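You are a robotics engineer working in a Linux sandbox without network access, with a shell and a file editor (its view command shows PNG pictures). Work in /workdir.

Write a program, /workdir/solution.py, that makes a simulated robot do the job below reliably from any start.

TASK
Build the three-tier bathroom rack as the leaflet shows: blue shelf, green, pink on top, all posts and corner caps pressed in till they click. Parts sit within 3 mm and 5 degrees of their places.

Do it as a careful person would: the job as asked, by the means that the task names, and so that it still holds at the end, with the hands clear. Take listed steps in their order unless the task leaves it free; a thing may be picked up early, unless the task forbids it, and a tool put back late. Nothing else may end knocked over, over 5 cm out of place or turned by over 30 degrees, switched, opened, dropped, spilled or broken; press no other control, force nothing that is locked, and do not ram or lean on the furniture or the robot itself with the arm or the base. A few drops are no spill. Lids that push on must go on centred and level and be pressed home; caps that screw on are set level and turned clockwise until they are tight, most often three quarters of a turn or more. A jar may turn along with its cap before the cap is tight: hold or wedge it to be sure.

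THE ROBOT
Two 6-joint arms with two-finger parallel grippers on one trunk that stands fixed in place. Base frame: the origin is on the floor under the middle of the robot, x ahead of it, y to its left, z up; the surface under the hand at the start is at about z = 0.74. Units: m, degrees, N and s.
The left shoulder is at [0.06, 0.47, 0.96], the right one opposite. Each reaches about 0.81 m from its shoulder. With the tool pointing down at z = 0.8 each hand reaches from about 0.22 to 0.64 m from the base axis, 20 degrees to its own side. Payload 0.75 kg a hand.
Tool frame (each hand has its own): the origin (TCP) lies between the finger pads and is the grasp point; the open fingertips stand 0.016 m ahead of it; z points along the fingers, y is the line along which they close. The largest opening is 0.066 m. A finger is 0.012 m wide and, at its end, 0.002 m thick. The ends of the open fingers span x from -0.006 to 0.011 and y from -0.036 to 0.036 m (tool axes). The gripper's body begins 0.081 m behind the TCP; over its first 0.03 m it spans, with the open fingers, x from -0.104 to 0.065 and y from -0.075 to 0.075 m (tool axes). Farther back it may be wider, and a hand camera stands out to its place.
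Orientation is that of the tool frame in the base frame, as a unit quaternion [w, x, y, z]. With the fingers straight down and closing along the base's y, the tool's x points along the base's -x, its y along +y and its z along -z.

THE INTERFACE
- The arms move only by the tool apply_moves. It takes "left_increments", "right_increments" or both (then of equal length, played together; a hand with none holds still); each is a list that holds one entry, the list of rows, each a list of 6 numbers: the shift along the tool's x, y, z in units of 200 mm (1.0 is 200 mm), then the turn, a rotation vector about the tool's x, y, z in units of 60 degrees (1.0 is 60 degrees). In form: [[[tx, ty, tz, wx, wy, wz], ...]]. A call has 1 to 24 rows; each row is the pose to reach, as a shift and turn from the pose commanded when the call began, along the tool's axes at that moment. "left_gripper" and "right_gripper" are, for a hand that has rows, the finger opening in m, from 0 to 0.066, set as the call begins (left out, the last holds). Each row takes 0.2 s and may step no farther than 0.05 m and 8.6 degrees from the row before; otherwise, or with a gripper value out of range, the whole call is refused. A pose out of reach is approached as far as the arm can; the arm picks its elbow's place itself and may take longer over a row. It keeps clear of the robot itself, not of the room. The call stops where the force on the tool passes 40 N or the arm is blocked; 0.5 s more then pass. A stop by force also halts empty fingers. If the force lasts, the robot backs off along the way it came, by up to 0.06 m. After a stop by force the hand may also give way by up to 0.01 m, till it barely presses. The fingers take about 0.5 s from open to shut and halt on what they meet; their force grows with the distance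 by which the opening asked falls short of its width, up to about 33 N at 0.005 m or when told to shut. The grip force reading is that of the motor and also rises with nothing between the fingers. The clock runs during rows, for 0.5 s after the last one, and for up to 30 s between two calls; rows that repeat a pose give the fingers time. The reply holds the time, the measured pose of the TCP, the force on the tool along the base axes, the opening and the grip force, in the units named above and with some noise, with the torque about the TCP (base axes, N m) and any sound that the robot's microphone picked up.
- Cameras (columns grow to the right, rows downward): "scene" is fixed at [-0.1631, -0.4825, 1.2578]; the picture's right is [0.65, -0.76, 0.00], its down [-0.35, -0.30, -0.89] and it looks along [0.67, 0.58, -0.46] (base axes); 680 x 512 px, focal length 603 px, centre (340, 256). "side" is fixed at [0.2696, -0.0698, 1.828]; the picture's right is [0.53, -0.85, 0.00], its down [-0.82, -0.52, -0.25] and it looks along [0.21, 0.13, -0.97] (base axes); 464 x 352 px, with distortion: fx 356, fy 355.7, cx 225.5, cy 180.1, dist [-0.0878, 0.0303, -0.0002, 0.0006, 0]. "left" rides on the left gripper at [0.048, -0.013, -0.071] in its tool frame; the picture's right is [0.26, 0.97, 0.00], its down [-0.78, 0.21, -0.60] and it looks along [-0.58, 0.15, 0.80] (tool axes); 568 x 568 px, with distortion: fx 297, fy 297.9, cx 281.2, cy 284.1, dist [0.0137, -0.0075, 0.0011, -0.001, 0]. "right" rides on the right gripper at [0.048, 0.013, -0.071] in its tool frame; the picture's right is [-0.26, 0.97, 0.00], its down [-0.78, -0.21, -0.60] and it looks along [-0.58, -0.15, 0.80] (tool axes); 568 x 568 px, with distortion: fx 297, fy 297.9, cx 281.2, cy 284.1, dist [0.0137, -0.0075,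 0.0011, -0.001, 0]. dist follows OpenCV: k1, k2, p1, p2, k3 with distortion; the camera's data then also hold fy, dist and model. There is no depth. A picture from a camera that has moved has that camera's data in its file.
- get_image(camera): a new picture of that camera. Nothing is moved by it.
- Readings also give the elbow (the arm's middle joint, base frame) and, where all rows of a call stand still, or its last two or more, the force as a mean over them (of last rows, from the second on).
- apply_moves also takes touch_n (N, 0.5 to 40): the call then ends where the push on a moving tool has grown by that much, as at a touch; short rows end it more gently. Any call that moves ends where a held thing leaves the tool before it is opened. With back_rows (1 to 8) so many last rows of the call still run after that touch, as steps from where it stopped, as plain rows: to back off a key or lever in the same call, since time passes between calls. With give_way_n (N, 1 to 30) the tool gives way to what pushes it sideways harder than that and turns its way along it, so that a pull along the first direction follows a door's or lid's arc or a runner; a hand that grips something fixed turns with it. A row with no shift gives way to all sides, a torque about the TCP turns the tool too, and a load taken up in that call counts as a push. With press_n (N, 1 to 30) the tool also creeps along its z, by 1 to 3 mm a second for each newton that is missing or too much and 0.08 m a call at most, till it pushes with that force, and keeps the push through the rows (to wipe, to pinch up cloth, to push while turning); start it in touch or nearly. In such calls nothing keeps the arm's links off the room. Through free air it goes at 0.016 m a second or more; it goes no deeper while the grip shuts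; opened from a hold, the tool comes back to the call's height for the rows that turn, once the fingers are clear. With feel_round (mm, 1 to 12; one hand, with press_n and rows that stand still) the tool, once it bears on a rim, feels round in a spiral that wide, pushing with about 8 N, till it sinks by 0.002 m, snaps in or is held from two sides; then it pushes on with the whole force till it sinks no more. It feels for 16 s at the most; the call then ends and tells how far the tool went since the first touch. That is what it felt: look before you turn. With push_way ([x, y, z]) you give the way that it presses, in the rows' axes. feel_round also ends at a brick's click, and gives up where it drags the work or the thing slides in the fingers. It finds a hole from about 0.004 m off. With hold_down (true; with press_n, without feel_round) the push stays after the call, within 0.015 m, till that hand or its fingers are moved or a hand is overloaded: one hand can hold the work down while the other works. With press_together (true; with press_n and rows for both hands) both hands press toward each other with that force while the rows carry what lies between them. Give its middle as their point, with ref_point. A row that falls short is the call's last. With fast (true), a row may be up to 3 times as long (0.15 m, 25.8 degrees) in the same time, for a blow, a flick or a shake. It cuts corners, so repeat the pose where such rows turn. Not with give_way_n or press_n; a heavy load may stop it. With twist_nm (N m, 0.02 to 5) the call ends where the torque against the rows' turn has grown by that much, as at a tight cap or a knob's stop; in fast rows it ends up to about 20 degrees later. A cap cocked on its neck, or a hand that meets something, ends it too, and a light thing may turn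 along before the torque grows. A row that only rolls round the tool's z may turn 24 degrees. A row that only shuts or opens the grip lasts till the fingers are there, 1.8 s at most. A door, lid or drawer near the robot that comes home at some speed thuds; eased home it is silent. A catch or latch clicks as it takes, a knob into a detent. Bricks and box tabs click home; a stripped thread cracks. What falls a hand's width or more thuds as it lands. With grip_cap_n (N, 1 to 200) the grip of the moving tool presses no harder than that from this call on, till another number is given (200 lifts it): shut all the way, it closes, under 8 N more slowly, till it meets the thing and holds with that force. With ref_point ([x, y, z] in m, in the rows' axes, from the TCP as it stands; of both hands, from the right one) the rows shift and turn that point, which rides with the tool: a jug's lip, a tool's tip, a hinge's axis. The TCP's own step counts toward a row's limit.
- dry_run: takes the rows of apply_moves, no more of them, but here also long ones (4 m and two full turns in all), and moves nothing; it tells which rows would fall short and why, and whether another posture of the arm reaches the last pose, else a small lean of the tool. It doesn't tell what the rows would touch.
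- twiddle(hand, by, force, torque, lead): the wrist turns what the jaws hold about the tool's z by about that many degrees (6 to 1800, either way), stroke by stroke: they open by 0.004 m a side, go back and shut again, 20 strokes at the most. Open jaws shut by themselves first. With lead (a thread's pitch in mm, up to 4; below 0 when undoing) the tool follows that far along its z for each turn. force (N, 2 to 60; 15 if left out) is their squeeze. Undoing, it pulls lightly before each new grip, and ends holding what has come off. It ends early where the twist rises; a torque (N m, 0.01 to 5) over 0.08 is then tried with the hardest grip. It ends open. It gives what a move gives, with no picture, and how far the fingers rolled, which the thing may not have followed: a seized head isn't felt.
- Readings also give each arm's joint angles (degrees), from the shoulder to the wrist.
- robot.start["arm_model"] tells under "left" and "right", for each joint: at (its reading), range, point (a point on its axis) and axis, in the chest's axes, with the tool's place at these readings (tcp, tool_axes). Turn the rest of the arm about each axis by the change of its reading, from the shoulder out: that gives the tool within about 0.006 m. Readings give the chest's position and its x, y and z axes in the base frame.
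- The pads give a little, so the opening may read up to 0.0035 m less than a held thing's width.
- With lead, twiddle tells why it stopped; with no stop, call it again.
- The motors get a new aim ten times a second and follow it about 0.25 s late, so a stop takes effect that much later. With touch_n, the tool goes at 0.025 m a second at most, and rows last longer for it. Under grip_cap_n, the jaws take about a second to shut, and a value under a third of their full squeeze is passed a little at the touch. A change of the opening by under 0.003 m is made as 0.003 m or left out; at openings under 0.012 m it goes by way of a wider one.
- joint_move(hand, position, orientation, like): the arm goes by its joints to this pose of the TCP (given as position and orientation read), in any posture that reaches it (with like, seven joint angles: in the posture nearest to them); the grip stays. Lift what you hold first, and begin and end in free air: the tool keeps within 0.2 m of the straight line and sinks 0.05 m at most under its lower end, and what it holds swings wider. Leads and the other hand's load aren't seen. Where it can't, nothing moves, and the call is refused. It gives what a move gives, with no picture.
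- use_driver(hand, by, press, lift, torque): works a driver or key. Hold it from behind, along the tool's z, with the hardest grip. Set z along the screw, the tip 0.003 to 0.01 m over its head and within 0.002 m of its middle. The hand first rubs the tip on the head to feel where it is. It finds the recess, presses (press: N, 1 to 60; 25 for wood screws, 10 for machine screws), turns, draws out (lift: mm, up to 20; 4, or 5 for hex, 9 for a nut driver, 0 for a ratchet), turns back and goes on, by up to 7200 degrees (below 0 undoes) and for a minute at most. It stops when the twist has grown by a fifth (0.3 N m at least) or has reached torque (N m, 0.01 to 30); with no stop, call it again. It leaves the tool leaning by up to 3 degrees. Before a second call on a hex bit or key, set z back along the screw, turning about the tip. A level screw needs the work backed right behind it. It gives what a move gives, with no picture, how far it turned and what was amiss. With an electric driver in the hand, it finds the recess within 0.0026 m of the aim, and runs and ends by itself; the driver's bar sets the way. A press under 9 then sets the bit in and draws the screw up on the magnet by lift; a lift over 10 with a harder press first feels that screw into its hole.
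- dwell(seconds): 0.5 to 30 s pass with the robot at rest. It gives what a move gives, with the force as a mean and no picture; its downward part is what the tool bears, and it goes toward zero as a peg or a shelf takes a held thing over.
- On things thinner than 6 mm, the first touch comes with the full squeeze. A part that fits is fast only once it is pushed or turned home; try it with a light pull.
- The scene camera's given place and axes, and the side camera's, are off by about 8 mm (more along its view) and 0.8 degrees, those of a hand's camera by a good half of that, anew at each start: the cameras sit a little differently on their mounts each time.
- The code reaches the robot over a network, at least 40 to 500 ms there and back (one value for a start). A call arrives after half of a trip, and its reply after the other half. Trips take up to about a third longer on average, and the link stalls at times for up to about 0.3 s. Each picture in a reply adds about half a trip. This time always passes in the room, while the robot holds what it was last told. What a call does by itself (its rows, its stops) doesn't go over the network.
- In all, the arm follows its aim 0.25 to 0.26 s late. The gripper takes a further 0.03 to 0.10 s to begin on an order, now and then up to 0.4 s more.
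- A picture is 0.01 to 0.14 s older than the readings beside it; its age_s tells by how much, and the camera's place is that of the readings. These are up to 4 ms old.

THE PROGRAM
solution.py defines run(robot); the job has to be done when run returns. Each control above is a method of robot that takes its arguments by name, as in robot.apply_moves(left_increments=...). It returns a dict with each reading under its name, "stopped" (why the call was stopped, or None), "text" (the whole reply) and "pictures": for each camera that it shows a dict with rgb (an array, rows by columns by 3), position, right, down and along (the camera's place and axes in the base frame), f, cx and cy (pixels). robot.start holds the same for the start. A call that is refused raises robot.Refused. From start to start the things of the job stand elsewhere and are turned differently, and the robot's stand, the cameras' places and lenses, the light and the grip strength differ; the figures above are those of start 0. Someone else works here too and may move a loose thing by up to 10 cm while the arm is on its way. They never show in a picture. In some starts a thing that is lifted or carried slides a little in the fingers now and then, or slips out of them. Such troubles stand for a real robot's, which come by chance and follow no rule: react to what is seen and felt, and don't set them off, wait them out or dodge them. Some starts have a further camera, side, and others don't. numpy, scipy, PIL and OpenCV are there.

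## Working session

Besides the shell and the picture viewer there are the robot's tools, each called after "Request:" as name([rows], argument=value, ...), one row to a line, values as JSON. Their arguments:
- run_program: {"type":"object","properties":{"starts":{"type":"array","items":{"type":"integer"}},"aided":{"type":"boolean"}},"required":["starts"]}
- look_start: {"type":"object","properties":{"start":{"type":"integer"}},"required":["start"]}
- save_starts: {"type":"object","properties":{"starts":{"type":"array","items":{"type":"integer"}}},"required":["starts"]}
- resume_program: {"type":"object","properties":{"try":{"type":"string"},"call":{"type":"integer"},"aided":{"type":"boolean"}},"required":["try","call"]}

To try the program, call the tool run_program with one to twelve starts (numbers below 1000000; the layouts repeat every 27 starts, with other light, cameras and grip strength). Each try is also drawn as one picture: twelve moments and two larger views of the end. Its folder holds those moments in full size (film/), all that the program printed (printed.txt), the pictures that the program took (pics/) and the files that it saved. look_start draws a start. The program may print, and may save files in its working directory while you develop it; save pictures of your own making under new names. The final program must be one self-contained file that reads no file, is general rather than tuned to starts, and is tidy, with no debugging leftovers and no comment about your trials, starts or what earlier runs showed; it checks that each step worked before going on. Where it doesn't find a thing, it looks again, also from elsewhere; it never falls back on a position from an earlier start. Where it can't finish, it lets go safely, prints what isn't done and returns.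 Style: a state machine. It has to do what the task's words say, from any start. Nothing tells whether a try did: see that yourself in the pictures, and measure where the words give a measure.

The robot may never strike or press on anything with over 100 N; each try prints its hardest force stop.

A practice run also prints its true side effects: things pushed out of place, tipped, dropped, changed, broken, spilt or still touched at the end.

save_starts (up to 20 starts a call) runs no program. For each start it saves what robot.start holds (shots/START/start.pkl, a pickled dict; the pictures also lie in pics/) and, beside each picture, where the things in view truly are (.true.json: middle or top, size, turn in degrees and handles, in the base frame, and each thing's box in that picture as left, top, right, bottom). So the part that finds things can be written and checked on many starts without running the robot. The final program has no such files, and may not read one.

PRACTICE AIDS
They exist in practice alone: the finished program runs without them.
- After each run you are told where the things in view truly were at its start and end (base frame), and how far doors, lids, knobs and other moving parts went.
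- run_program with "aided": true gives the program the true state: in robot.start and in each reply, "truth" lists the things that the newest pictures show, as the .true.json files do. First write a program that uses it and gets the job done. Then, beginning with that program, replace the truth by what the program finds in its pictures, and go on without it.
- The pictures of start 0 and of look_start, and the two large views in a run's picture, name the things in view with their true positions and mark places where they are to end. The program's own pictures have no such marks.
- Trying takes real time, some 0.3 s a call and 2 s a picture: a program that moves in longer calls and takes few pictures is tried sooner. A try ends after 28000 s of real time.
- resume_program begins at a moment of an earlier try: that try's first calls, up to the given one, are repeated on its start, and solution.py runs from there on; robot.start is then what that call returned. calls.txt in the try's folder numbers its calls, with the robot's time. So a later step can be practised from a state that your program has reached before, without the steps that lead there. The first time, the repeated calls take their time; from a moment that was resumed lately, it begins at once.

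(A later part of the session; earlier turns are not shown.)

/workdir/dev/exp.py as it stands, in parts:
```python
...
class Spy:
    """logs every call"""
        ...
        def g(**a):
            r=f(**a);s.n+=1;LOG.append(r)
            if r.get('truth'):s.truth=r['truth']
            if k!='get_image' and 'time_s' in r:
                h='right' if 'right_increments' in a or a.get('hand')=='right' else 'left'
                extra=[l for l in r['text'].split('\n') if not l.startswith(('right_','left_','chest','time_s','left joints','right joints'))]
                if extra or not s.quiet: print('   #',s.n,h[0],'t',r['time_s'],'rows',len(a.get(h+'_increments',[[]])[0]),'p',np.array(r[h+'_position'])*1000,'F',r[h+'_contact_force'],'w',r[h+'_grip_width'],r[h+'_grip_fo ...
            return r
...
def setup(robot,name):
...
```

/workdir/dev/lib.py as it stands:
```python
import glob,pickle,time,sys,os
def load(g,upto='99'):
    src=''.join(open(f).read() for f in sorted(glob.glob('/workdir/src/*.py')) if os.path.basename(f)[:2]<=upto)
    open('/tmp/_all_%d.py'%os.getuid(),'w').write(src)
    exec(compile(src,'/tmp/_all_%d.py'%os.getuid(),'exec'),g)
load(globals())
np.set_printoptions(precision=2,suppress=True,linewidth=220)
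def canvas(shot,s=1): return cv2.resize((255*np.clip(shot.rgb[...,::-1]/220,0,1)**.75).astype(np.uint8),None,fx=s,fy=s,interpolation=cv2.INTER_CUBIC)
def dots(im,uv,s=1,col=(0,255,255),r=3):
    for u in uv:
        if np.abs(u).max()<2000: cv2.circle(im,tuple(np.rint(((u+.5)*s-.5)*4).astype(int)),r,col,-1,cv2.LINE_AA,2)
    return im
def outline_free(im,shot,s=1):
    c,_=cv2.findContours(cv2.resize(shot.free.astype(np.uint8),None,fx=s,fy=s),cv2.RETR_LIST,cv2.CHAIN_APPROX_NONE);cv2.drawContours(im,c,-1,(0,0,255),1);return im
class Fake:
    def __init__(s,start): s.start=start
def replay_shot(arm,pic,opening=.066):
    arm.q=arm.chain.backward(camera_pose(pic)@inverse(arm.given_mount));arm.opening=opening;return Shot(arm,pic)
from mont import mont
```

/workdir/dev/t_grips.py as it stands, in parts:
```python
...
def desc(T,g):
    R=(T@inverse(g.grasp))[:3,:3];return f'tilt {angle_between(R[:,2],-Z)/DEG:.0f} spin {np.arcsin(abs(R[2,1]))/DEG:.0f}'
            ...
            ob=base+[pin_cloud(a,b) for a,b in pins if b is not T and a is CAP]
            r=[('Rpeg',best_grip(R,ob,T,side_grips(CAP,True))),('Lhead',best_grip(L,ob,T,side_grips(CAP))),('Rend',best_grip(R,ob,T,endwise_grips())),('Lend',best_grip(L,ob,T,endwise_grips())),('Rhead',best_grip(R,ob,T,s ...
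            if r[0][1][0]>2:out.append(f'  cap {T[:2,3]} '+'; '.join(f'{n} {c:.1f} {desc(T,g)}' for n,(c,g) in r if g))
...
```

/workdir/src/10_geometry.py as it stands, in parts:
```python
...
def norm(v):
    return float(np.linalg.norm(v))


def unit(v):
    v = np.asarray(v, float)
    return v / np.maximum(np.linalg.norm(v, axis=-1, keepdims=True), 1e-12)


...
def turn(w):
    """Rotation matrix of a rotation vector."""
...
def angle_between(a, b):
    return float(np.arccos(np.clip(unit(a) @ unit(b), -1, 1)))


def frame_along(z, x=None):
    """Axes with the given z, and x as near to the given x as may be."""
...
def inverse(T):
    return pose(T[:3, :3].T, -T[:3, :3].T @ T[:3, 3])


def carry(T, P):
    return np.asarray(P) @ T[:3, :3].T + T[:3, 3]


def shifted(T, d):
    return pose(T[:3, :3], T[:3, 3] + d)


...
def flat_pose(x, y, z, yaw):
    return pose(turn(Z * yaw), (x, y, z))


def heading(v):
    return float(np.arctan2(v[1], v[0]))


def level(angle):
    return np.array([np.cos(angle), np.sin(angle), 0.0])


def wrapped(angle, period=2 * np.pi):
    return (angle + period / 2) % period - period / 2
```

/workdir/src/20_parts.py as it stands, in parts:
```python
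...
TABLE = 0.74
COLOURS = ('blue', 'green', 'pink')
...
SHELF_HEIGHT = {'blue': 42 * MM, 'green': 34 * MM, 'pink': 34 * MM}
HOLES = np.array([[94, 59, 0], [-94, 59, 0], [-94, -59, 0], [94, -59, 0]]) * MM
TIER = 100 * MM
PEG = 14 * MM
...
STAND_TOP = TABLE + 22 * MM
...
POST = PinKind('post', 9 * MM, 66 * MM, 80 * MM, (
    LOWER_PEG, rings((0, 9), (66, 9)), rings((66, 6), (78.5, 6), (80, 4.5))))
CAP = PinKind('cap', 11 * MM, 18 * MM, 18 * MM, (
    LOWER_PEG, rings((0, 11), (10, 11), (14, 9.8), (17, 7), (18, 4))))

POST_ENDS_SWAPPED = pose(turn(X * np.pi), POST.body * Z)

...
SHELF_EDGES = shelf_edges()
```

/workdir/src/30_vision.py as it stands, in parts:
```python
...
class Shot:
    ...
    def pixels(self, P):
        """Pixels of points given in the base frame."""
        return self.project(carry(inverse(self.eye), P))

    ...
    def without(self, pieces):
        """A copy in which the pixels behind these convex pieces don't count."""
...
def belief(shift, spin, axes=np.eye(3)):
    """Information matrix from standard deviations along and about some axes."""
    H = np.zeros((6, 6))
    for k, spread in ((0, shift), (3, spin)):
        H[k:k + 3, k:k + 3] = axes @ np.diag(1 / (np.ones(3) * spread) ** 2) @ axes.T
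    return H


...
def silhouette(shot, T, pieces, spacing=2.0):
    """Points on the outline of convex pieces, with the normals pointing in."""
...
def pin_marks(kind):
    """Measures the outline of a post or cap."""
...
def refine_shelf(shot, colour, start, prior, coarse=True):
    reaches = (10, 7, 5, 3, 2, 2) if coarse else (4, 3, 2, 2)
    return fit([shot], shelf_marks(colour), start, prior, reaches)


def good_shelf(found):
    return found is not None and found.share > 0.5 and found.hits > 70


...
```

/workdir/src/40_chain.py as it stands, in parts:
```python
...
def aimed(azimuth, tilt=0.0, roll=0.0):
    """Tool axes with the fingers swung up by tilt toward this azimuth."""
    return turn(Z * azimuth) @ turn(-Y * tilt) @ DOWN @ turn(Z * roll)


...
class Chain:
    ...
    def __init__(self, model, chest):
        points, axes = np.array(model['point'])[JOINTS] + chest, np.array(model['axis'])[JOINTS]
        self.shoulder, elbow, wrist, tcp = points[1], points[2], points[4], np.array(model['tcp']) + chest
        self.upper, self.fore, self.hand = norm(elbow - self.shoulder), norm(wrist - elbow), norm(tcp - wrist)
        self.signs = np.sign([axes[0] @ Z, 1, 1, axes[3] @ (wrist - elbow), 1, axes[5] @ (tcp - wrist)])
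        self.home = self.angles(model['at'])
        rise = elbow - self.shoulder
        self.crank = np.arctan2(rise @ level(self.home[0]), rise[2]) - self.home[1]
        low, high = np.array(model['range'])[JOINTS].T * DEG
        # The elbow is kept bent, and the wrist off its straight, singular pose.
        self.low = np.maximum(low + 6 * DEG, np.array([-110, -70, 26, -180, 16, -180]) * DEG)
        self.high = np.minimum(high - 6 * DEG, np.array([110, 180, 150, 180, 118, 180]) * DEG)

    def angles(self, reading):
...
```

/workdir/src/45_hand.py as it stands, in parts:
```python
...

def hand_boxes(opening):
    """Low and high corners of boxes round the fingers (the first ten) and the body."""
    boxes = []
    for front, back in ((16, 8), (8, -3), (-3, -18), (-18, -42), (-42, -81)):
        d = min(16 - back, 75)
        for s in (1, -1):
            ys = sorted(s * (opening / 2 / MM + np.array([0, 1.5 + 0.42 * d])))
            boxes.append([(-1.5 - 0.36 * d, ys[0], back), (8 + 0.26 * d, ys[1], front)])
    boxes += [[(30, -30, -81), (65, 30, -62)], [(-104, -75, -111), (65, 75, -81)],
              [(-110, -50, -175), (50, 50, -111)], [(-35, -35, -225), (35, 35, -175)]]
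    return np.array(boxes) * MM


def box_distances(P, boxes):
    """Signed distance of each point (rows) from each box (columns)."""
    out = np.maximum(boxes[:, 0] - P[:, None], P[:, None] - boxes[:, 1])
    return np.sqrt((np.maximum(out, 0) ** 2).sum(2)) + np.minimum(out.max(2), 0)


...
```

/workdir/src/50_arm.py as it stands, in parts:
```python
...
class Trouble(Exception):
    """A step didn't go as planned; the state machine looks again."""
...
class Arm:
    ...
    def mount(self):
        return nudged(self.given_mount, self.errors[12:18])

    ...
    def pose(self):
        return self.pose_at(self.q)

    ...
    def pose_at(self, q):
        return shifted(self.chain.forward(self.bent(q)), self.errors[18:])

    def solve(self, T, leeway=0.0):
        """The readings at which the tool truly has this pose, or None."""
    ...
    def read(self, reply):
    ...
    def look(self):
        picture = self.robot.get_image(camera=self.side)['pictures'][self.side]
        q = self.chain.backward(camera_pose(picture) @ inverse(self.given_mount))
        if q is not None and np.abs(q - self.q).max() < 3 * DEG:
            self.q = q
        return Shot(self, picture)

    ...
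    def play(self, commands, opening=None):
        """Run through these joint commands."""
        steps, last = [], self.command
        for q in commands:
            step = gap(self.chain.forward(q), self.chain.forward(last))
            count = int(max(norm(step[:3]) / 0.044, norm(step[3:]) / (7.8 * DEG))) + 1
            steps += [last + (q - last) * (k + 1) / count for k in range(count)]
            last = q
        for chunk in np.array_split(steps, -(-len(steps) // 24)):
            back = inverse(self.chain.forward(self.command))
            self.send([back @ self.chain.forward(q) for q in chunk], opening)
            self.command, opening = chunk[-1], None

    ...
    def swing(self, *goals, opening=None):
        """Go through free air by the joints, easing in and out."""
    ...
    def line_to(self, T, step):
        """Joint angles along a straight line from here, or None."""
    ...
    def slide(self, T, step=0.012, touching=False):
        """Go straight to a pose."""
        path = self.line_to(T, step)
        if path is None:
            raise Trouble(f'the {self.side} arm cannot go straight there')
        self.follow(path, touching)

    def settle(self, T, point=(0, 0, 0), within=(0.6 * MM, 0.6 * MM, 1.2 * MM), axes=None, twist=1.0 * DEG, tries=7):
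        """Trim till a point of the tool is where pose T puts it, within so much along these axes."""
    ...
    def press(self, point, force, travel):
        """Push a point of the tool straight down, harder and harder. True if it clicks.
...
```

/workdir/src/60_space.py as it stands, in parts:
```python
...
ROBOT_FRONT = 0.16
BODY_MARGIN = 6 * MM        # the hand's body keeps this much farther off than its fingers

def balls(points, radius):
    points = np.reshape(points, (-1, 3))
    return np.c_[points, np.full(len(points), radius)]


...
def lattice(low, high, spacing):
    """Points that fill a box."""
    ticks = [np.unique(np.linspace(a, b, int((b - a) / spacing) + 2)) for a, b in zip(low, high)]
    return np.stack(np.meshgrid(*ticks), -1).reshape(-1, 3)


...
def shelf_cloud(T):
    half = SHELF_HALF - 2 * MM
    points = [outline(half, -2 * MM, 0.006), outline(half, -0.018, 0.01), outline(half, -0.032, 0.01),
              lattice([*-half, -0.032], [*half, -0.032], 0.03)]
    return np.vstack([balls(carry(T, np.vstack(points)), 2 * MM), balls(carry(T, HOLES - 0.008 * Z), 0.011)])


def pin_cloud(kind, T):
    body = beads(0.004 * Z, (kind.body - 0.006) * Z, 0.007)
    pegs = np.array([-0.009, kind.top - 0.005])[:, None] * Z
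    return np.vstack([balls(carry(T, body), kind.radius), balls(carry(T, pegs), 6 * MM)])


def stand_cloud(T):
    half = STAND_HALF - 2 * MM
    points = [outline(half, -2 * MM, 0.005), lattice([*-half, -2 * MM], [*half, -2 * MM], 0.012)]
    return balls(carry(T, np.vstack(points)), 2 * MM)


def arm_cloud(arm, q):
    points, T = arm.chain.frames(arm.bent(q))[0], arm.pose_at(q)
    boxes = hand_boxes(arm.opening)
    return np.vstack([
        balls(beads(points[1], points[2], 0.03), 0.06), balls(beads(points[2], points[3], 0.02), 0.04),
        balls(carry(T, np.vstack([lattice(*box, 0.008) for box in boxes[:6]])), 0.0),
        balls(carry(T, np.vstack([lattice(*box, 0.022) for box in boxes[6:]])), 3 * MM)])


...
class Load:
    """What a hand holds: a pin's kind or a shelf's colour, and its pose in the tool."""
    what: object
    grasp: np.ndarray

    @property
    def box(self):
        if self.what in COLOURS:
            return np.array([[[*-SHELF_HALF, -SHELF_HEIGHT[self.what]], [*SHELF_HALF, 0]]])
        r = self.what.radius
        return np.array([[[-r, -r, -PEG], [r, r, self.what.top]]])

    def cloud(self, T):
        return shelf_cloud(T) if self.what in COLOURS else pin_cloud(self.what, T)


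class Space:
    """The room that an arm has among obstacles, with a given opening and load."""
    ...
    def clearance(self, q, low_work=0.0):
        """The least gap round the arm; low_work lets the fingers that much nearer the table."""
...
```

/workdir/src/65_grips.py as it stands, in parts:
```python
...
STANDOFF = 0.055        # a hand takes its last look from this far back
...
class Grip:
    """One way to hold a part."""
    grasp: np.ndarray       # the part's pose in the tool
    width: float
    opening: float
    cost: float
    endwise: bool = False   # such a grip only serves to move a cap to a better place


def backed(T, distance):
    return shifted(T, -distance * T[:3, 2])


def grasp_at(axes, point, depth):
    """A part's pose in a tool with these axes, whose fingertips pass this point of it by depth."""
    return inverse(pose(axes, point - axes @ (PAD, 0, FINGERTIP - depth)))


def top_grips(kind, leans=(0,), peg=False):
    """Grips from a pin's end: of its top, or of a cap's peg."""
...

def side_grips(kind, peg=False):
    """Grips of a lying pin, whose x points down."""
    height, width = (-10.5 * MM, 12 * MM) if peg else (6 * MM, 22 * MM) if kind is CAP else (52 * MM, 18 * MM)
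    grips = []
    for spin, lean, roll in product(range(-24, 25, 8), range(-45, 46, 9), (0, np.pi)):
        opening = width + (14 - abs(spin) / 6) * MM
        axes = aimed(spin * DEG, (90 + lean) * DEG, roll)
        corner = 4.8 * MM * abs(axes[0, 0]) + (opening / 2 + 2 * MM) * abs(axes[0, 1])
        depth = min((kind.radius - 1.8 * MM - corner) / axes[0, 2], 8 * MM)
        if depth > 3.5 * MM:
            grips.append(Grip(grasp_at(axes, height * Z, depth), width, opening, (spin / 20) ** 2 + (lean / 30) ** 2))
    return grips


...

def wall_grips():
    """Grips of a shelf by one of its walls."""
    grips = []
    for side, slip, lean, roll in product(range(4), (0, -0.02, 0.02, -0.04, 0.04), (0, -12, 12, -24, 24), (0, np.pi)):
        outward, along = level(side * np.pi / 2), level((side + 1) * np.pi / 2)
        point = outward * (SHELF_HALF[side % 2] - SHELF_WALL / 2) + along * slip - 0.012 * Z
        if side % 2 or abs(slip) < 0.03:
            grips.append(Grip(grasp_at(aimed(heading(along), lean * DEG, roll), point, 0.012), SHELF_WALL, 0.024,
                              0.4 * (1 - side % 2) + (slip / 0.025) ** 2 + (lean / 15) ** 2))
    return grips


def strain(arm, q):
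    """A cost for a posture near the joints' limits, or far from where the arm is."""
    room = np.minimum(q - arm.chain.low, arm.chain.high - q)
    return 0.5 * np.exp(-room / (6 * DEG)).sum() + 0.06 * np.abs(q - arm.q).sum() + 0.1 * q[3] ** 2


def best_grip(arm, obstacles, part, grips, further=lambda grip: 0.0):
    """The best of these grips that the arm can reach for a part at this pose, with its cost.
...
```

View /workdir/v/a.png

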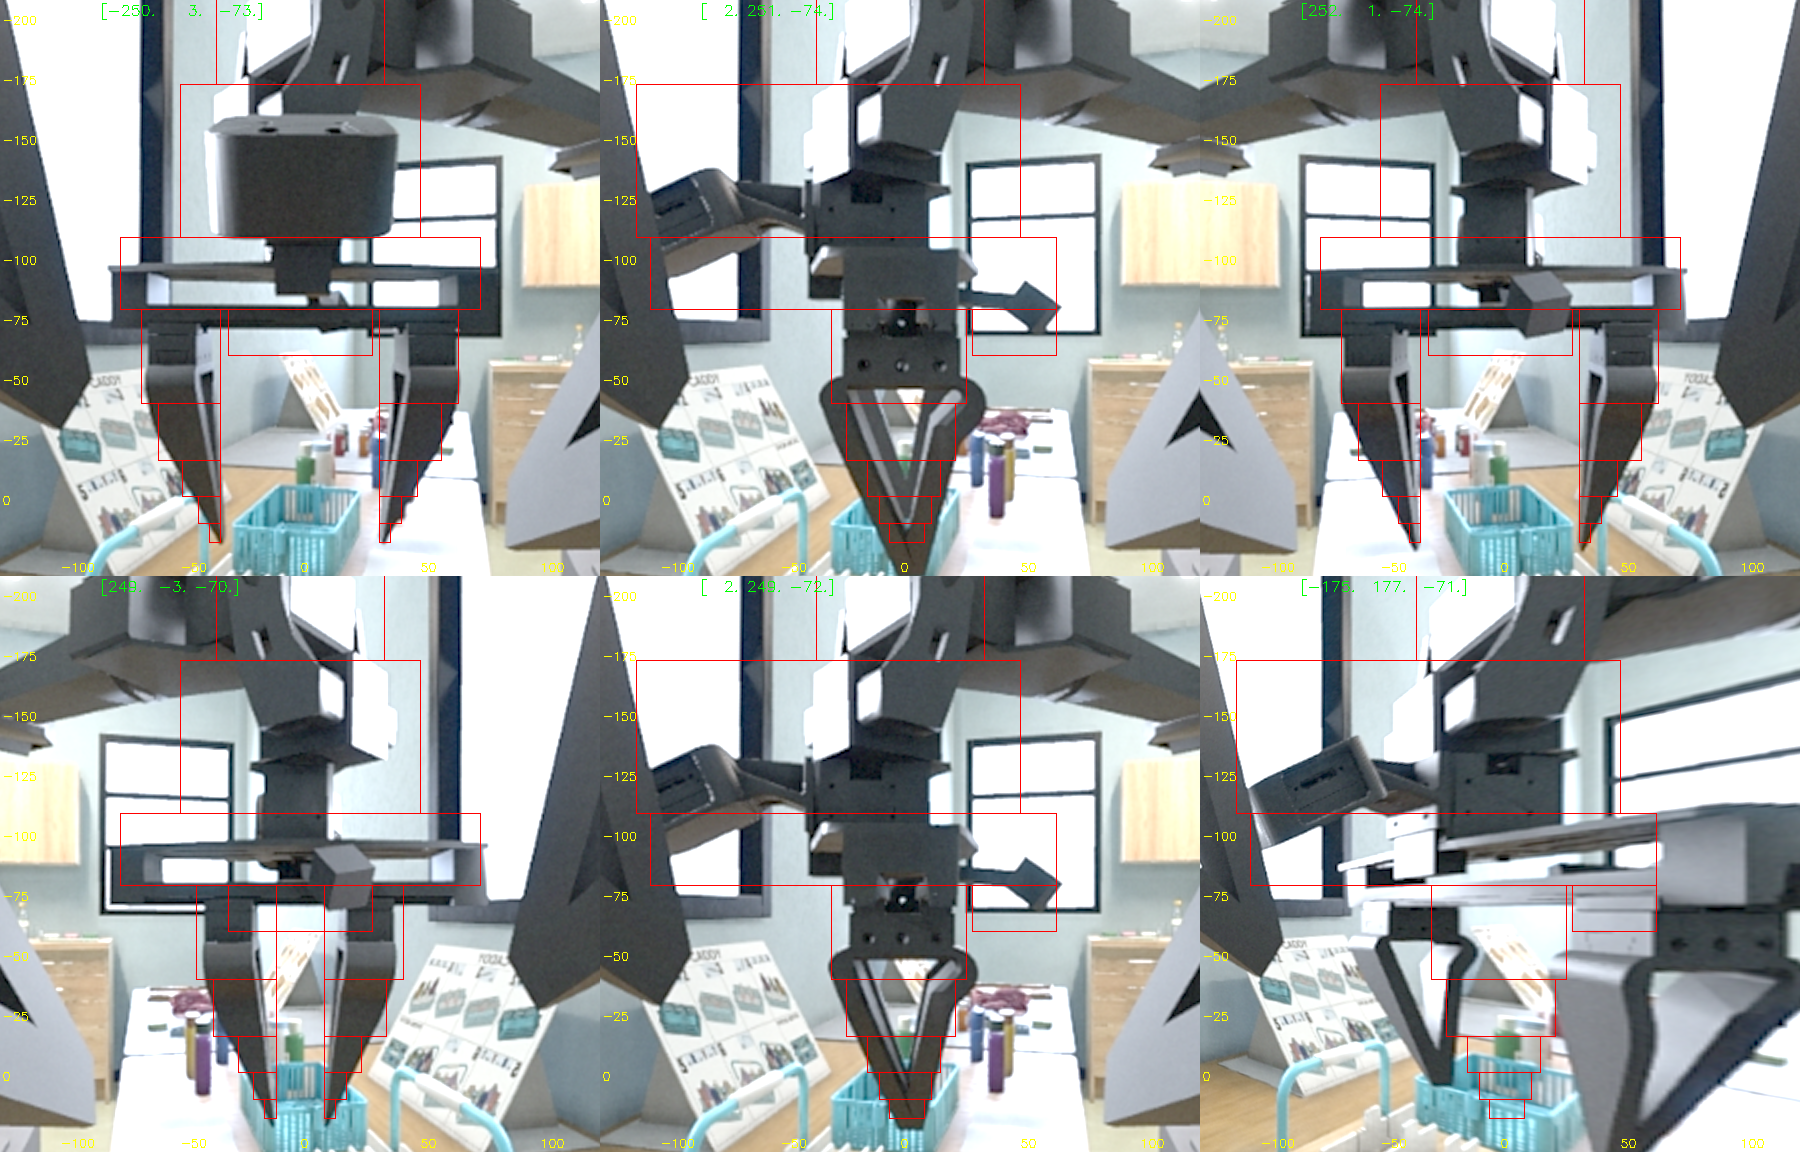

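```bash
cd /workdir; python3 - <<'E'
s=open('src/45_hand.py').read()
a=s.index('def hand_boxes');b=s.index('def box_distances')
s=s[:a]+'''FINGER_STEPS = (16, 12, 7, 2, -4, -11, -20, -32, -45, -72)
FINGER_BOXES = 2 * (len(FINGER_STEPS) - 1)


def hand_boxes(opening):
    """Low and high corners of boxes round the fingers, then the rail, cameras and wrist."""
    boxes = []
    for front, back in zip(FINGER_STEPS, FINGER_STEPS[1:]):
        d = min(16 - (front + 2 * back) / 3, 62)
        for s in (1, -1):
            ys = sorted(s * (opening / 2 / MM + np.array([0, 1.8 + 0.46 * d])))
            boxes.append([(-1.5 - 0.38 * d, ys[0], back), (8 + 0.27 * d, ys[1], front)])
    boxes += [[(-22, -76, -98), (24, 76, -71)], [(20, -27, -92), (56, 27, -69)], [(56, -27, -88), (65, 27, -78)],
              [(-105, -28, -140), (-20, 28, -93)], [(-34, -38, -225), (34, 38, -92)]]
    return np.array(boxes) * MM


'''+s[b:]
open('src/45_hand.py','w').write(s)
s=open('src/60_space.py').read()
s=s.replace('[:10]','[:FINGER_BOXES]').replace('[10:]','[FINGER_BOXES:]').replace(':10]',':FINGER_BOXES]').replace(' 10:]',' FINGER_BOXES:]')
s=s.replace('boxes[:6]','boxes[:12]').replace('boxes[6:]','boxes[12:]').replace('BODY_MARGIN = 6','BODY_MARGIN = 4')
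open('src/60_space.py','w').write(s)
s=open('src/40_chain.py').read()
s=s.replace('''        self.high = np.minimum(high - 6 * DEG, np.array([110, 180, 150, 180, 118, 180]) * DEG)
''','''        self.high = np.minimum(high - np.array([6, 1.8, 6, 6, 6, 6]) * DEG,
                               np.array([110, 180, 150, 180, 118, 180]) * DEG)
        self.top = high - 0.1 * DEG
''')
open('src/40_chain.py','w').write(s)
s=open('src/50_arm.py').read()
s=s.replace('''        for q in commands:
            step =''','''        for q in np.minimum(commands, self.chain.top):
            step =''')
open('src/50_arm.py','w').write(s)
s=open('src/65_grips.py').read()
a=s.index('def side_grips');b=s.index('def wall_grips')
s=s[:a]+'''def side_grips(kind, height, width, skews=(0,), play=14 * MM):
    """Grips of a lying pin, whose x points down; skews turn the hand from square to the pin."""
    grips = []
    for askew, spin, lean, roll in product(skews, range(-24, 25, 8), range(-54, 55, 6), (0, np.pi)):
        opening = width + play - abs(spin) / 6 * MM
        axes = turn(X * askew * DEG) @ aimed(spin * DEG, (90 + lean) * DEG, roll)
        corner = 4.8 * MM * abs(axes[0, 0]) + (opening / 2 + 2 * MM) * abs(axes[0, 1])
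        depth = min((kind.radius - 1.0 * MM - corner) / axes[0, 2], kind.radius - 2.5 * MM)
        if depth > 3.5 * MM:
            cost = (spin / 20) ** 2 + (lean / 30) ** 2 + (wrapped(askew, 90) / 20) ** 2
            grips.append(Grip(grasp_at(axes, height * Z, depth), width, opening, cost))
    return grips


PEG_GRIPS = side_grips(CAP, -10.5 * MM, 12 * MM)
HEAD_GRIPS = side_grips(CAP, 6 * MM, 22 * MM, play=12 * MM)
ROUGH_GRIPS = (side_grips(CAP, 6 * MM, 23 * MM, (0, -12, 12, -24, 24, -36, 36), 10 * MM)
               + side_grips(CAP, 2 * MM, 32 * MM, (90, 78, 102, 66, 114), 10 * MM))


'''+s[b:]
s=s.replace('''    endwise: bool = False   # such a grip only serves to move a cap to a better place
''','')
s=s.replace("np.exp(-room / (6 * DEG))","np.exp(-room / (5 * DEG))")
open('src/65_grips.py','w').write(s)
s=open('dev/t_grips.py').read()
a=s.index("            r=[('Rpeg'");b=s.index("    left=[T")
s=s[:a]+'''            r=[('Rpeg',best_grip(R,ob,T,PEG_GRIPS))]
            if r[0][1][0]>2.5:
                r+=[('Lhead',best_grip(L,ob,T,HEAD_GRIPS)),('Rrough',best_grip(R,ob,T,ROUGH_GRIPS)),('Lrough',best_grip(L,ob,T,ROUGH_GRIPS))]
                out.append(f'  cap {T[:2,3]} '+'; '.join(f'{n} {c:.1f} {desc(T,g)} w{g.width*1000:.0f}' for n,(c,g) in r if g))
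    print(s,round(time.time()-t0,1),'\\n'.join(out));continue
'''+s[b:]
open('dev/t_grips.py','w').write(s)
E
cd dev; time python3 t_grips.py
```

```text
0 0.1 
1 0.1   cap [0.63 0.06] Lhead 2.9 tilt 43 spin 8 w22; Lrough 2.9 tilt 37 spin 8 w23
2 0.1 
3 1.8   cap [ 0.45 -0.21] Rpeg 4.1 tilt 29 spin 16 w12; Rrough 1.6 tilt 14 spin 8 w32
4 0.4   cap [0.62 0.09] Lhead 1.5 tilt 30 spin 0 w22; Lrough 1.5 tilt 30 spin 0 w23
  cap [0.34 0.18] Lhead 0.2 tilt 0 spin 0 w22; Rrough 3.9 tilt 37 spin 8 w32; Lrough 0.2 tilt 0 spin 0 w32
5 0.1 
6 1.3   cap [ 0.64 -0.03] 
  cap [ 0.43 -0.26] Rpeg 7.1 tilt 54 spin 8 w12; Rrough 0.6 tilt 6 spin 0 w23
  cap [ 0.63 -0.13] Rpeg 2.6 tilt 34 spin 16 w12; Rrough 4.0 tilt 24 spin 16 w23
7 0.1 
8 0.6   cap [ 0.58 -0.01] Rrough 2.5 tilt 31 spin 8 w32; Lrough 7.4 tilt 43 spin 8 w23
  cap [ 0.58 -0.15] Rpeg 3.9 tilt 20 spin 16 w12; Rrough 0.8 tilt 10 spin 8 w23
9 0.1 
10 0.2 
11 0.3   cap [0.31 0.31] Lhead 0.3 tilt 0 spin 0 w22; Lrough 0.2 tilt 0 spin 0 w32
  cap [0.58 0.03] Lhead 1.4 tilt 30 spin 0 w22; Rrough 4.0 tilt 49 spin 8 w32; Lrough 1.4 tilt 30 spin 0 w23
12 0.3   cap [0.58 0.36] Lhead 0.2 tilt 0 spin 0 w22; Lrough 0.2 tilt 0 spin 0 w32
  cap [0.57 0.27] Lhead 0.2 tilt 0 spin 0 w22; Lrough 0.2 tilt 0 spin 0 w32
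13 0.3   cap [0.45 0.16] Lhead 0.1 tilt 0 spin 0 w22; Lrough 0.1 tilt 0 spin 0 w23
  cap [0.55 0.07] Lhead 0.7 tilt 14 spin 8 w22; Lrough 0.7 tilt 14 spin 8 w32
14 0.1 
15 1.9   cap [0.57 0.05] Lhead 1.2 tilt 25 spin 8 w22; Rrough 5.9 tilt 54 spin 8 w32; Lrough 1.2 tilt 25 spin 8 w23
  cap [ 0.35 -0.17] Rrough 1.7 tilt 14 spin 8 w32; Lrough 4.7 tilt 37 spin 8 w23
16 1.3   cap [ 0.37 -0.1 ] Rrough 0.9 tilt 6 spin 0 w32; Lrough 1.6 tilt 25 spin 8 w32
17 0.1   cap [ 0.6  -0.04] Rpeg 2.6 tilt 34 spin 16 w12; Rrough 2.0 tilt 29 spin 16 w23
18 0.4   cap [0.52 0.1 ] Lhead 0.4 tilt 8 spin 8 w22; Lrough 0.4 tilt 6 spin 0 w32
  cap [ 0.62 -0.02] 
  cap [0.37 0.18] Lhead 0.2 tilt 0 spin 0 w22; Rrough 2.8 tilt 43 spin 8 w32; Lrough 0.2 tilt 0 spin 0 w32
19 0.2 
20 0.3   cap [0.58 0.1 ] Lhead 0.9 tilt 14 spin 8 w22; Lrough 0.8 tilt 14 spin 8 w32
21 0.2   cap [0.58 0.05] Lhead 1.3 tilt 25 spin 8 w22; Lrough 1.3 tilt 25 spin 8 w23
  cap [ 0.64 -0.05] Rrough 4.7 tilt 43 spin 8 w32
22 0.1 
23 0.1 
24 0.1   cap [0.64 0.03] 
25 0.1   cap [ 0.58 -0.04] Lhead 3.5 tilt 43 spin 8 w22; Rrough 1.5 tilt 30 spin 0 w32; Lrough 3.5 tilt 43 spin 8 w23
26 0.3   cap [ 0.59 -0.07] Rpeg 2.6 tilt 24 spin 0 w12; Rrough 2.0 tilt 25 spin 8 w32
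real	0m12.120s
user	0m12.022s
sys	0m0.200s
```

```bash
cd /workdir; cat > src/70_scene.py <<'E'
# --------------------------------------------------------------- the scene

@dataclass(eq=False)
class Pin:
    """A loose post or cap. If it lies, its x points down."""
    kind: PinKind
    pose: np.ndarray

    @property
    def upright(self):
        return abs(self.pose[2, 2]) > 0.7

    @property
    def middle(self):
        return carry(self.pose, (self.kind.top - PEG) / 2 * Z)


class Scene:
    """Where things were last seen, and how far the rack has got."""

    def __init__(self):
        self.shelves = {}       # those that stand on the table; the blue one carries the rack
        self.pins = []
        self.stand = None
        self.keep_out = []
        self.tiers = 1
        self.seated = set()     # tier and corner of each pin in the rack

    def tier_pose(self, tier):
        return shifted(self.shelves['blue'], tier * TIER * Z)

    def seat(self, tier, corner):
        return self.tier_pose(tier) @ pose(None, HOLES[corner])

    def rack_pins(self):
        return [Pin(TIER_PINS[tier], self.seat(tier, corner)) for tier, corner in sorted(self.seated)]

    def obstacles(self, without=None):
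        """Clouds of everything but one loose pin or shelf."""
        clouds = list(self.keep_out)
        clouds += [shelf_cloud(T) for colour, T in self.shelves.items() if colour != without]
        clouds += [shelf_cloud(self.tier_pose(tier)) for tier in range(1, self.tiers)]
        clouds += [pin_cloud(pin.kind, pin.pose) for pin in self.pins + self.rack_pins() if pin is not without]
        return clouds + ([] if self.stand is None else [stand_cloud(self.stand)])

    def note_tier(self, tier, T):
        self.shelves['blue'] = flat_pose(T[0, 3], T[1, 3], TABLE + SHELF_HEIGHT['blue'], heading(T[:3, 0]))


E
cat > src/75_hands.py <<'E'
# ------------------------------------------------------- what the hands do

HANDOVER_GRIPS = {'post': top_grips(POST), 'head': top_grips(CAP), 'peg': top_grips(CAP, peg=True)}


def sight_pin(shots, kind, expected, prior, reaches=(12, 8, 5, 3, 2, 2)):
    return fit(shots, pin_marks(kind), expected, prior, reaches)


def spread_in(T, shift, spin):
    """A belief in pose T, given in mm and degrees along its own axes."""
    return belief(np.array(shift) * MM, np.array(spin) * DEG, T[:3, :3])


class Hands:
    """The two arms' skills. Each checks its own result and raises Trouble if it is amiss."""

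    def __init__(self, robot, scene):
        self.scene = scene
        self.left, self.right = Arm(robot, 'left'), Arm(robot, 'right')

    def other(self, arm):
        return self.right if arm is self.left else self.left

    def other_cloud(self, arm):
        other = self.other(arm)
        held = [] if other.load is None else [other.load.cloud(other.pose @ other.load.grasp)]
        return np.vstack([arm_cloud(other, other.q)] + held)

    # Travel

    def travel(self, arm, q, opening=None):
        """Go to a posture round all that is known. False if there is no way."""
        widest = max(arm.opening, opening or 0)
        if Space(arm, [self.other_cloud(arm)], widest, arm.load).clearance(q, low_work=1) < 0.018:
            return False
        route = Space(arm, self.scene.obstacles() + [self.other_cloud(arm)], widest, arm.load).route(q)
        if route is not None:
            arm.swing(*route, opening=opening)
        return route is not None

    def park(self, arm):
        rest = arm.chain.shoulder + (0.27, -0.1 * np.sign(arm.chain.shoulder[1]) * (arm is self.right), 0.15)
        axes = aimed(arm.azimuth(rest), 0, np.clip(arm.q[5], -90 * DEG, 90 * DEG))
        if not self.travel(arm, arm.solve(pose(axes, rest))):
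            raise Trouble(f'the {arm.side} arm finds no way to its rest')

    def go(self, arm, T, opening=None):
        """Go to a tool pose, sending the other arm away if it is in the way."""
        q = arm.solve(T)
        if q is None:
            raise Trouble(f'out of the {arm.side} arm\'s reach')
        if not self.travel(arm, q, opening):
            self.park(self.other(arm))
            if not self.travel(arm, q, opening):
                raise Trouble(f'the {arm.side} arm finds no way')

    # Gripping

    def close_on(self, arm, tool, grip, what):
        """Come in along the fingers, shut them, and feel whether the part is between them."""
        arm.slide(backed(tool, 4 * MM))
        arm.settle(backed(tool, 2 * MM), (PAD, 0, FINGERTIP), (0.8 * MM, 1.2 * MM, 1.8 * MM), twist=1.5 * DEG)
        if norm(gap(tool, arm.pose)[:3]) > 6 * MM:
            raise Trouble(f'something is in the way of the {arm.side} hand')
        arm.slide(tool, touching=True)
        if not grip.width - 5 * MM < arm.grip(0) < grip.width + 3 * MM:
            width = arm.opening
            arm.grip(grip.opening)
            arm.slide(backed(tool, STANDOFF))
            raise Trouble(f'the {arm.side} hand shut to {width / MM:.1f} mm on a {what}')

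    def let_go(self, arm, play=12 * MM, back=0.045):
        """Open a little and draw back along the fingers."""
        arm.load = None
        arm.grip(arm.opening + play)
        for distance in (back, back / 2):
            if arm.line_to(backed(arm.pose, distance), 0.01) is not None:
                return arm.slide(backed(arm.pose, distance))

    def gauge_pin(self, arm, shot):
        """Measure how the pin sits in the fingers."""
        kind, grasp = arm.load.what, arm.load.grasp
        prior = belief((2 * MM, 0.5 * MM, 2 * MM), (0.6 * DEG, 4 * DEG, 0.6 * DEG), shot.tool[:3, :3])
        found = sight_pin([shot], kind, shot.tool @ grasp, prior, (10, 7, 5, 3, 2, 2))
        DEBUG('gauge', shot, kind, found, shot.tool @ grasp)
        if found.share < 0.4:
            raise Trouble(f'the {kind.name} is not seen in the {arm.side} hand')
        arm.load.grasp = inverse(shot.tool) @ found.pose

    def pick_pin(self, arm, pin, grips):
        """Take a loose post or cap, after a close look at it."""
        for _ in range(4):
            _, grip = best_grip(arm, self.scene.obstacles(pin), pin.pose, grips)
            if grip is None:
                raise Trouble(f'the {arm.side} hand has no grip on a {pin.kind.name}')
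            hover = backed(pin.pose @ inverse(grip.grasp), STANDOFF)
            way = gap(hover, arm.pose)
            if norm(way[:3]) < 8 * MM and norm(way[3:]) < 7 * DEG and abs(arm.opening - grip.opening) < 4 * MM:
                break
            self.go(arm, hover, grip.opening)
            shot = arm.look()
            prior = (spread_in(pin.pose, (8, 8, 2), (1.5, 1.5, 0.1)) if pin.upright
                     else spread_in(pin.pose, (2, 8, 8), (15, 1.5, 0.1)))
            found = sight_pin([shot], pin.kind, pin.pose, prior)
            DEBUG('pick', shot, pin.kind, found, pin.pose)
            if found.share < 0.45:
                raise Trouble(f'the {pin.kind.name} is not where it was')
            pin.pose = found.pose
        else:
            raise Trouble(f'the {pin.kind.name} keeps shifting')
        self.close_on(arm, pin.pose @ inverse(grip.grasp), grip, pin.kind.name)
        self.scene.pins.remove(pin)
        arm.load = Load(pin.kind, inverse(arm.pose) @ pin.pose)
        arm.slide(shifted(arm.pose, 0.03 * Z), 0.008)
        self.gauge_pin(arm, arm.look())
        return grip

    # From hand to hand

    def plan_handover(self, giver, grips):
        """A posture of the giver from which the other hand can take the pin, and that grip."""
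        taker, side = self.other(giver), np.sign(giver.chain.shoulder[1])
        random, options = np.random.default_rng(0), []
        for _ in range(2500):
            place = random.uniform((0.32, -0.2, 0.93), (0.52, 0.2, 1.15))
            azimuth, tilt, roll = random.uniform((10, 20, -180), (110, 100, 180)) * DEG
            tool, grip = pose(aimed(side * azimuth, tilt, roll), place), grips[random.integers(len(grips))]
            q_take = taker.solve(tool)
            q_give = None if q_take is None else giver.solve(tool @ grip.grasp @ inverse(giver.load.grasp))
            if q_give is not None:
                sight = unit(tool[:3, :3] @ (0.07 * Z - taker.mount[:3, 3]))
                cost = strain(taker, q_take) + strain(giver, q_give) + 2 * sight[2] + 3 * place[2]
                options.append((cost, q_give, tool, grip))
        obstacles, best = self.scene.obstacles(), (np.inf, None, None)
        for cost, q_give, tool, grip in sorted(options, key=lambda option: option[0]):
            if cost >= best[0]:
                break
            way = [taker.solve(backed(tool, back)) for back in (0, STANDOFF)]
            away = giver.solve(backed(giver.pose_at(q_give), 0.045))
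            if way[1] is None or away is None or np.abs([way[1] - way[0], away - q_give]).max() > 30 * DEG:
                continue
            room = min([Space(taker, obstacles, grip.opening).clearance(q) for q in way]
                       + [Space(giver, obstacles, None, giver.load).clearance(q) for q in (q_give, away)])
            between = Space(taker, [arm_cloud(giver, q_give)], grip.opening).clearance(way[0])
            if room > 0.022 and between > 1 * MM:
                best = min(best, (cost + 2 * np.exp(-between / (3 * MM)), q_give, grip), key=lambda b: b[0])
        if best[1] is None:
            raise Trouble('no way to pass the part from hand to hand')
        return best[1:]

    def hand_over(self, giver):
        """The other hand takes the pin by its free end."""
        taker, load = self.other(giver), giver.load
        if load.what is POST:
            if load.held_at > POST.body / 2:
                load.grasp = load.grasp @ POST_ENDS_SWAPPED
            grips = HANDOVER_GRIPS['post']
        else:
            grips = HANDOVER_GRIPS['peg' if load.held_at > 0 else 'head']
        q, grip = self.plan_handover(giver, grips)
        print('handover', q / DEG, giver.pose_at(q)[:3, 3], taker.solve(giver.pose_at(q) @ load.grasp @ inverse(grip.grasp)) / DEG)
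        self.go(giver, giver.pose_at(q))
        pin = giver.pose @ load.grasp
        self.go(taker, backed(pin @ inverse(grip.grasp), STANDOFF), grip.opening)
        giver.grip(0)
        pin, shot = giver.pose @ load.grasp, taker.look()
        found = sight_pin([shot], load.what, pin, spread_in(pin, 3, (2, 2, 0.1)))
        DEBUG('take', shot, load.what, found, pin)
        if found.share < 0.35:
            raise Trouble(f'the {taker.side} hand does not see the {load.what.name} that it is to take')
        self.close_on(taker, found.pose @ inverse(grip.grasp), grip, load.what.name)
        taker.load = Load(load.what, inverse(taker.pose) @ found.pose)
        self.let_go(giver)

    # Building

    def sight_tier(self, shot, tier):
        """The pose of the rack's top shelf."""
        expected, load = self.scene.tier_pose(tier), shot.arm.load
        pins = self.scene.rack_pins() + ([] if load is None else [Pin(load.what, shot.tool @ load.grasp)])
        view = shot.without([carry(pin.pose, piece) for pin in pins if pin.pose[2, 3] > expected[2, 3] - 0.01
                             for piece in pin.kind.pieces[1:]])
        found = refine_shelf(view, COLOURS[tier], expected, spread_in(expected, (10, 10, 3), (1, 1, 3)))
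        DEBUG('tier', view, COLOURS[tier], found, expected)
        if not good_shelf(found):
            raise Trouble('the rack is not where it was')
        self.scene.note_tier(tier, found.pose)
        return found.pose

    def pose_over(self, seat, grasp, centre):
        """The tool pose that brings a held pin to a seat, with the camera facing the shelf."""
        arm, options = self.left, []
        space = Space(arm, self.scene.obstacles())
        for spin in np.arange(24) * np.pi / 12:
            tool = seat @ pose(turn(Z * spin)) @ inverse(grasp)
            way = [arm.solve(shifted(tool, lift * Z)) for lift in (-0.005, 0.045)]
            if way[0] is not None and way[1] is not None and space.clearance(way[1]) > 0.01:
                eye = shifted(tool, 0.04 * Z) @ arm.mount
                off_view = angle_between(eye[:3, 2] - 0.2 * eye[:3, 1], centre - eye[:3, 3])
                options.append((strain(arm, way[0]) + strain(arm, way[1]) + 3 * off_view ** 2 - 2 * tool[2, 2] ** 2, tool))
        if not options:
            raise Trouble('a corner of the rack is out of reach')
        return min(options, key=lambda option: option[0])[1]

    def seat_pin(self, tier, corner):
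        """Put the left hand's pin into a corner and let go. True if it has clicked."""
        arm, scene = self.left, self.scene
        tool = self.pose_over(scene.seat(tier, corner), arm.load.grasp, scene.tier_pose(tier)[:3, 3])
        self.go(arm, shifted(tool, 0.04 * Z))
        for offset in ((0, 0), (0, 0), (1.5, 0), (-1.5, 0), (0, 1.5), (0, -1.5)):
            shot = arm.look()
            self.gauge_pin(arm, shot)
            shelf, grasp = self.sight_tier(shot, tier), arm.load.grasp
            seat = pose(frame_along(shelf[:3, 2], (shot.tool @ grasp)[:3, 0]),
                        carry(shelf, HOLES[corner] + np.r_[offset, 0] * MM))
            tool, tip = seat @ inverse(grasp), carry(grasp, -PEG * Z)
            if self.feel_in(tool, tip, PEG):
                break
            arm.slide(shifted(tool, 0.04 * Z))
        else:
            raise Trouble(f'the {arm.load.what.name} does not find its hole')
        clicked = arm.press(tip, 20, 5 * MM)
        scene.seated.add((tier, corner))
        self.let_go(arm)
        return clicked

    def feel_in(self, tool, point, depth, twist=1.0 * DEG):
        """Lower the left hand's load over the last bit of a plug fit. False if it sits on the rim."""
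        arm = self.left
        above = shifted(tool, (depth + 4 * MM) * Z)
        arm.slide(above)
        m = arm.settle(above, point, axes=np.eye(3), twist=twist)
        for lift, leeway in ((depth - 8 * MM, 5 * MM), (0, 6 * MM)):
            arm.slide(shifted(tool, lift * Z), 0.004, touching=True)
            print('  feel_in', round(m, 2), lift, (carry(arm.pose, point) - carry(tool, point)) / MM, arm.force)
            if (carry(arm.pose, point) - carry(tool, point))[2] > lift + leeway:
                return False
        return True

    def press_home(self, tier, corner, height, opening):
        """Press with the fingertips on a corner of the rack, this high above a shelf. True if it clicks."""
        arm, scene = self.left, self.scene
        grasp = grasp_at(DOWN, height * Z, 0)
        tool = self.pose_over(scene.seat(tier, corner), grasp, scene.tier_pose(tier)[:3, 3])
        self.go(arm, shifted(tool, 0.04 * Z), opening)
        shelf = self.sight_tier(arm.look(), tier)
        tip = np.array([PAD, 0, FINGERTIP])
        tool = shifted(tool, carry(shelf, HOLES[corner] + height * Z) - carry(tool, tip))
        arm.slide(shifted(tool, 6 * MM * Z))
        arm.settle(shifted(tool, 6 * MM * Z), tip)
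        arm.slide(tool, 0.004, touching=True)
        clicked = arm.press(tip, 32, 8 * MM)
        arm.slide(shifted(tool, 0.03 * Z))
        return clicked

    # Shelves

    def gauge_shelf(self, arm, shot):
        """Measure how the shelf sits in the fingers."""
        colour, expected = arm.load.what, shot.tool @ arm.load.grasp
        found = refine_shelf(shot, colour, expected, belief(4 * MM, 3 * DEG))
        DEBUG('held', shot, colour, found, expected)
        if not good_shelf(found):
            raise Trouble(f'the {colour} shelf is not seen in the hand')
        arm.load.grasp = inverse(shot.tool) @ found.pose

    def shelf_goal(self, grasp, place, heights):
        """Cost and tool pose for holding a shelf at a place, either way round, and this far above it."""
        arm, options = self.left, []
        for half_turn in (0, np.pi):
            tool = place @ pose(turn(Z * half_turn)) @ inverse(grasp)
            way = [arm.solve(shifted(tool, lift * Z)) for lift in heights]
            if all(q is not None for q in way):
                options.append((max(strain(arm, q) for q in way), tool))
        return min(options, key=lambda option: option[0], default=(None, None))

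    def pick_shelf(self, colour, place):
        """Take a shelf by a wall, so that it can be set down at this place."""
        arm, scene = self.left, self.scene
        for _ in range(4):
            shelf = scene.shelves[colour]
            _, grip = best_grip(arm, scene.obstacles(colour), shelf, WALL_GRIPS,
                                lambda grip: self.shelf_goal(grip.grasp, place, (-0.005, 0.05))[0])
            if grip is None:
                raise Trouble(f'no grip on the {colour} shelf')
            hover = backed(shelf @ inverse(grip.grasp), STANDOFF)
            way = gap(hover, arm.pose)
            if norm(way[:3]) < 8 * MM and norm(way[3:]) < 5 * DEG:
                break
            self.go(arm, hover, grip.opening)
            shot = arm.look()
            found = refine_shelf(shot, colour, shelf, spread_in(shelf, (10, 10, 3), (1, 1, 3)))
            DEBUG('shelf', shot, colour, found, shelf)
            if not good_shelf(found):
                raise Trouble(f'the {colour} shelf is not where it was')
            scene.shelves[colour] = found.pose
        else:
            raise Trouble(f'the {colour} shelf keeps shifting')
        self.close_on(arm, shelf @ inverse(grip.grasp), grip, 'shelf')
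        arm.load = Load(colour, inverse(arm.pose) @ scene.shelves.pop(colour))
        arm.slide(shifted(arm.pose, 0.03 * Z), 0.008)
        self.gauge_shelf(arm, arm.look())

    def set_shelf_down(self, place):
        arm, colour = self.left, self.left.load.what
        _, tool = self.shelf_goal(arm.load.grasp, place, (0, 0.04))
        self.go(arm, shifted(tool, 0.04 * Z))
        self.gauge_shelf(arm, arm.look())
        _, tool = self.shelf_goal(arm.load.grasp, place, (0, 0.04))
        arm.slide(shifted(tool, -3 * MM * Z), 0.008, touching=True)
        self.scene.shelves[colour] = tool @ arm.load.grasp
        self.let_go(arm, 18 * MM)

    def seat_shelf(self):
        """Lower the held shelf on to the four posts and let go."""
        arm, scene = self.left, self.scene
        place = scene.tier_pose(scene.tiers)
        _, tool = self.shelf_goal(arm.load.grasp, place, (0, 0.04))
        self.go(arm, shifted(tool, 0.04 * Z))
        self.gauge_shelf(arm, arm.look())
        _, tool = self.shelf_goal(arm.load.grasp, place, (0, 0.04))
        if not self.feel_in(tool, arm.load.grasp[:3, 3], PEG, 0.35 * DEG):
            arm.slide(shifted(tool, 0.04 * Z))
            raise Trouble('the shelf does not find the posts')
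        scene.tiers += 1
        self.let_go(arm, 18 * MM)


E
python3 - <<'E'
s=open('src/20_parts.py').read()
s=s.replace("POST_ENDS_SWAPPED =","TIER_PINS = (POST, POST, CAP)\nPOST_ENDS_SWAPPED =")
s=s.replace("\n\n\nTIER_PINS","\nTIER_PINS")
open('src/20_parts.py','w').write(s)
s=open('src/60_space.py').read()
s=s.replace('''    def cloud(self, T):''','''    @property
    def held_at(self):
        """How high up a pin the pads hold it."""
        return carry(inverse(self.grasp), (PAD, 0, FINGERTIP - 6 * MM))[2]

    def cloud(self, T):''')
open('src/60_space.py','w').write(s)
s=open('src/65_grips.py').read()
s=s.replace('''def strain(''','''WALL_GRIPS = wall_grips()
STAND_GRIPS = top_grips(POST, (0, 9, 18, 27, 36, 45))


def strain(''')
open('src/65_grips.py','w').write(s)
s=open('dev/exp.py').read()
s+='''
CNT=[0]
def DEBUG(tag,shot,what,found,expected):
    CNT[0]+=1;g=gap(found.pose,expected)/np.repeat([MM,DEG],3);R=shot.tool[:3,:3]
    print(f'  [{CNT[0]}] {tag} {getattr(what,"name",what)} share {found.share:.2f} hits {found.hits:.0f} moved(tool) {R.T@g[:3]} {R.T@g[3:]} in tool {(inverse(shot.tool)@found.pose)[:3,3]/MM}')
    def uv(T):
        if isinstance(what,str):return shot.pixels(carry(T,SHELF_EDGES[0]))
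        return shot.pixels(carry(T,silhouette(shot,inverse(shot.eye)@T,what.pieces,3)[0]))
    im=canvas(shot,2);dots(im,uv(expected),2,(0,0,255),2);dots(im,uv(found.pose),2,(0,255,255),3);outline_free(im,shot,2)
    cv2.putText(im,f'{CNT[0]} {tag}',(10,40),0,1.2,(255,255,255),2);cv2.imwrite(f'd{CNT[0]:03d}_{tag}.jpg',im,[1,85])
    pickle.dump(dict(tag=tag,rgb=np.float16(shot.rgb),eye=shot.eye,tool=shot.tool,focal=shot.focal,centre=shot.centre,dist=shot.dist,free=np.packbits(shot.free),what=getattr(what,'name',what),found=found.pose,expected=expected,side=shot.arm.side,opening=shot.opening),open(f'd{CNT[0]:03d}.pkl','wb'))
lib.DEBUG=DEBUG
def truth_scene(robot,shelves):
    from lay import truth
    sc=Scene();sc.shelves=shelves
    for t in robot.start['truth']:
        c=np.array(t['centre']);n=t['name'];yaw=t['yaw']*DEG
        if n=='post stand':sc.stand=flat_pose(*c[:2],STAND_TOP,yaw)
        elif n=='rack post':sc.pins.append(Pin(POST,pose(None,[*c[:2],STAND_TOP])))
        elif n=='corner cap':sc.pins.append(Pin(CAP,pose(frame_along(level(yaw),-Z),c-level(yaw)*.002)))
    sc.keep_out=[balls(lattice([.72,-.3,.75],[.72,.5,1.05],.03),.01)]
    return sc
'''
open('dev/exp.py','w').write(s)
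E
cat > solution.py <<'E'
import sys;sys.path.insert(0,'/workdir/dev')
from exp import *
def run(robot):
    robot=Spy(robot);robot.quiet=True
    L,R,sh=setup(robot,'4');robot.quiet=True
    sc=truth_scene(robot,sh);H=Hands(robot,sc);H.left,H.right=L,R
    print(len(sc.pins))
    site=flat_pose(.43,.31,.782,10*DEG)
    H.pick_shelf('blue',site);H.set_shelf_down(site);print('call',robot.n)
    posts=sorted([p for p in sc.pins if p.kind is POST],key=lambda p:p.pose[1,3])
    H.pick_pin(L,posts[-1],STAND_GRIPS);print('clicked',H.seat_pin(0,0),robot.n)
    H.pick_pin(R,posts[0],STAND_GRIPS);H.hand_over(R);H.park(R);print('clicked',H.seat_pin(0,1),robot.n)
E
```

```text
(no output)
```

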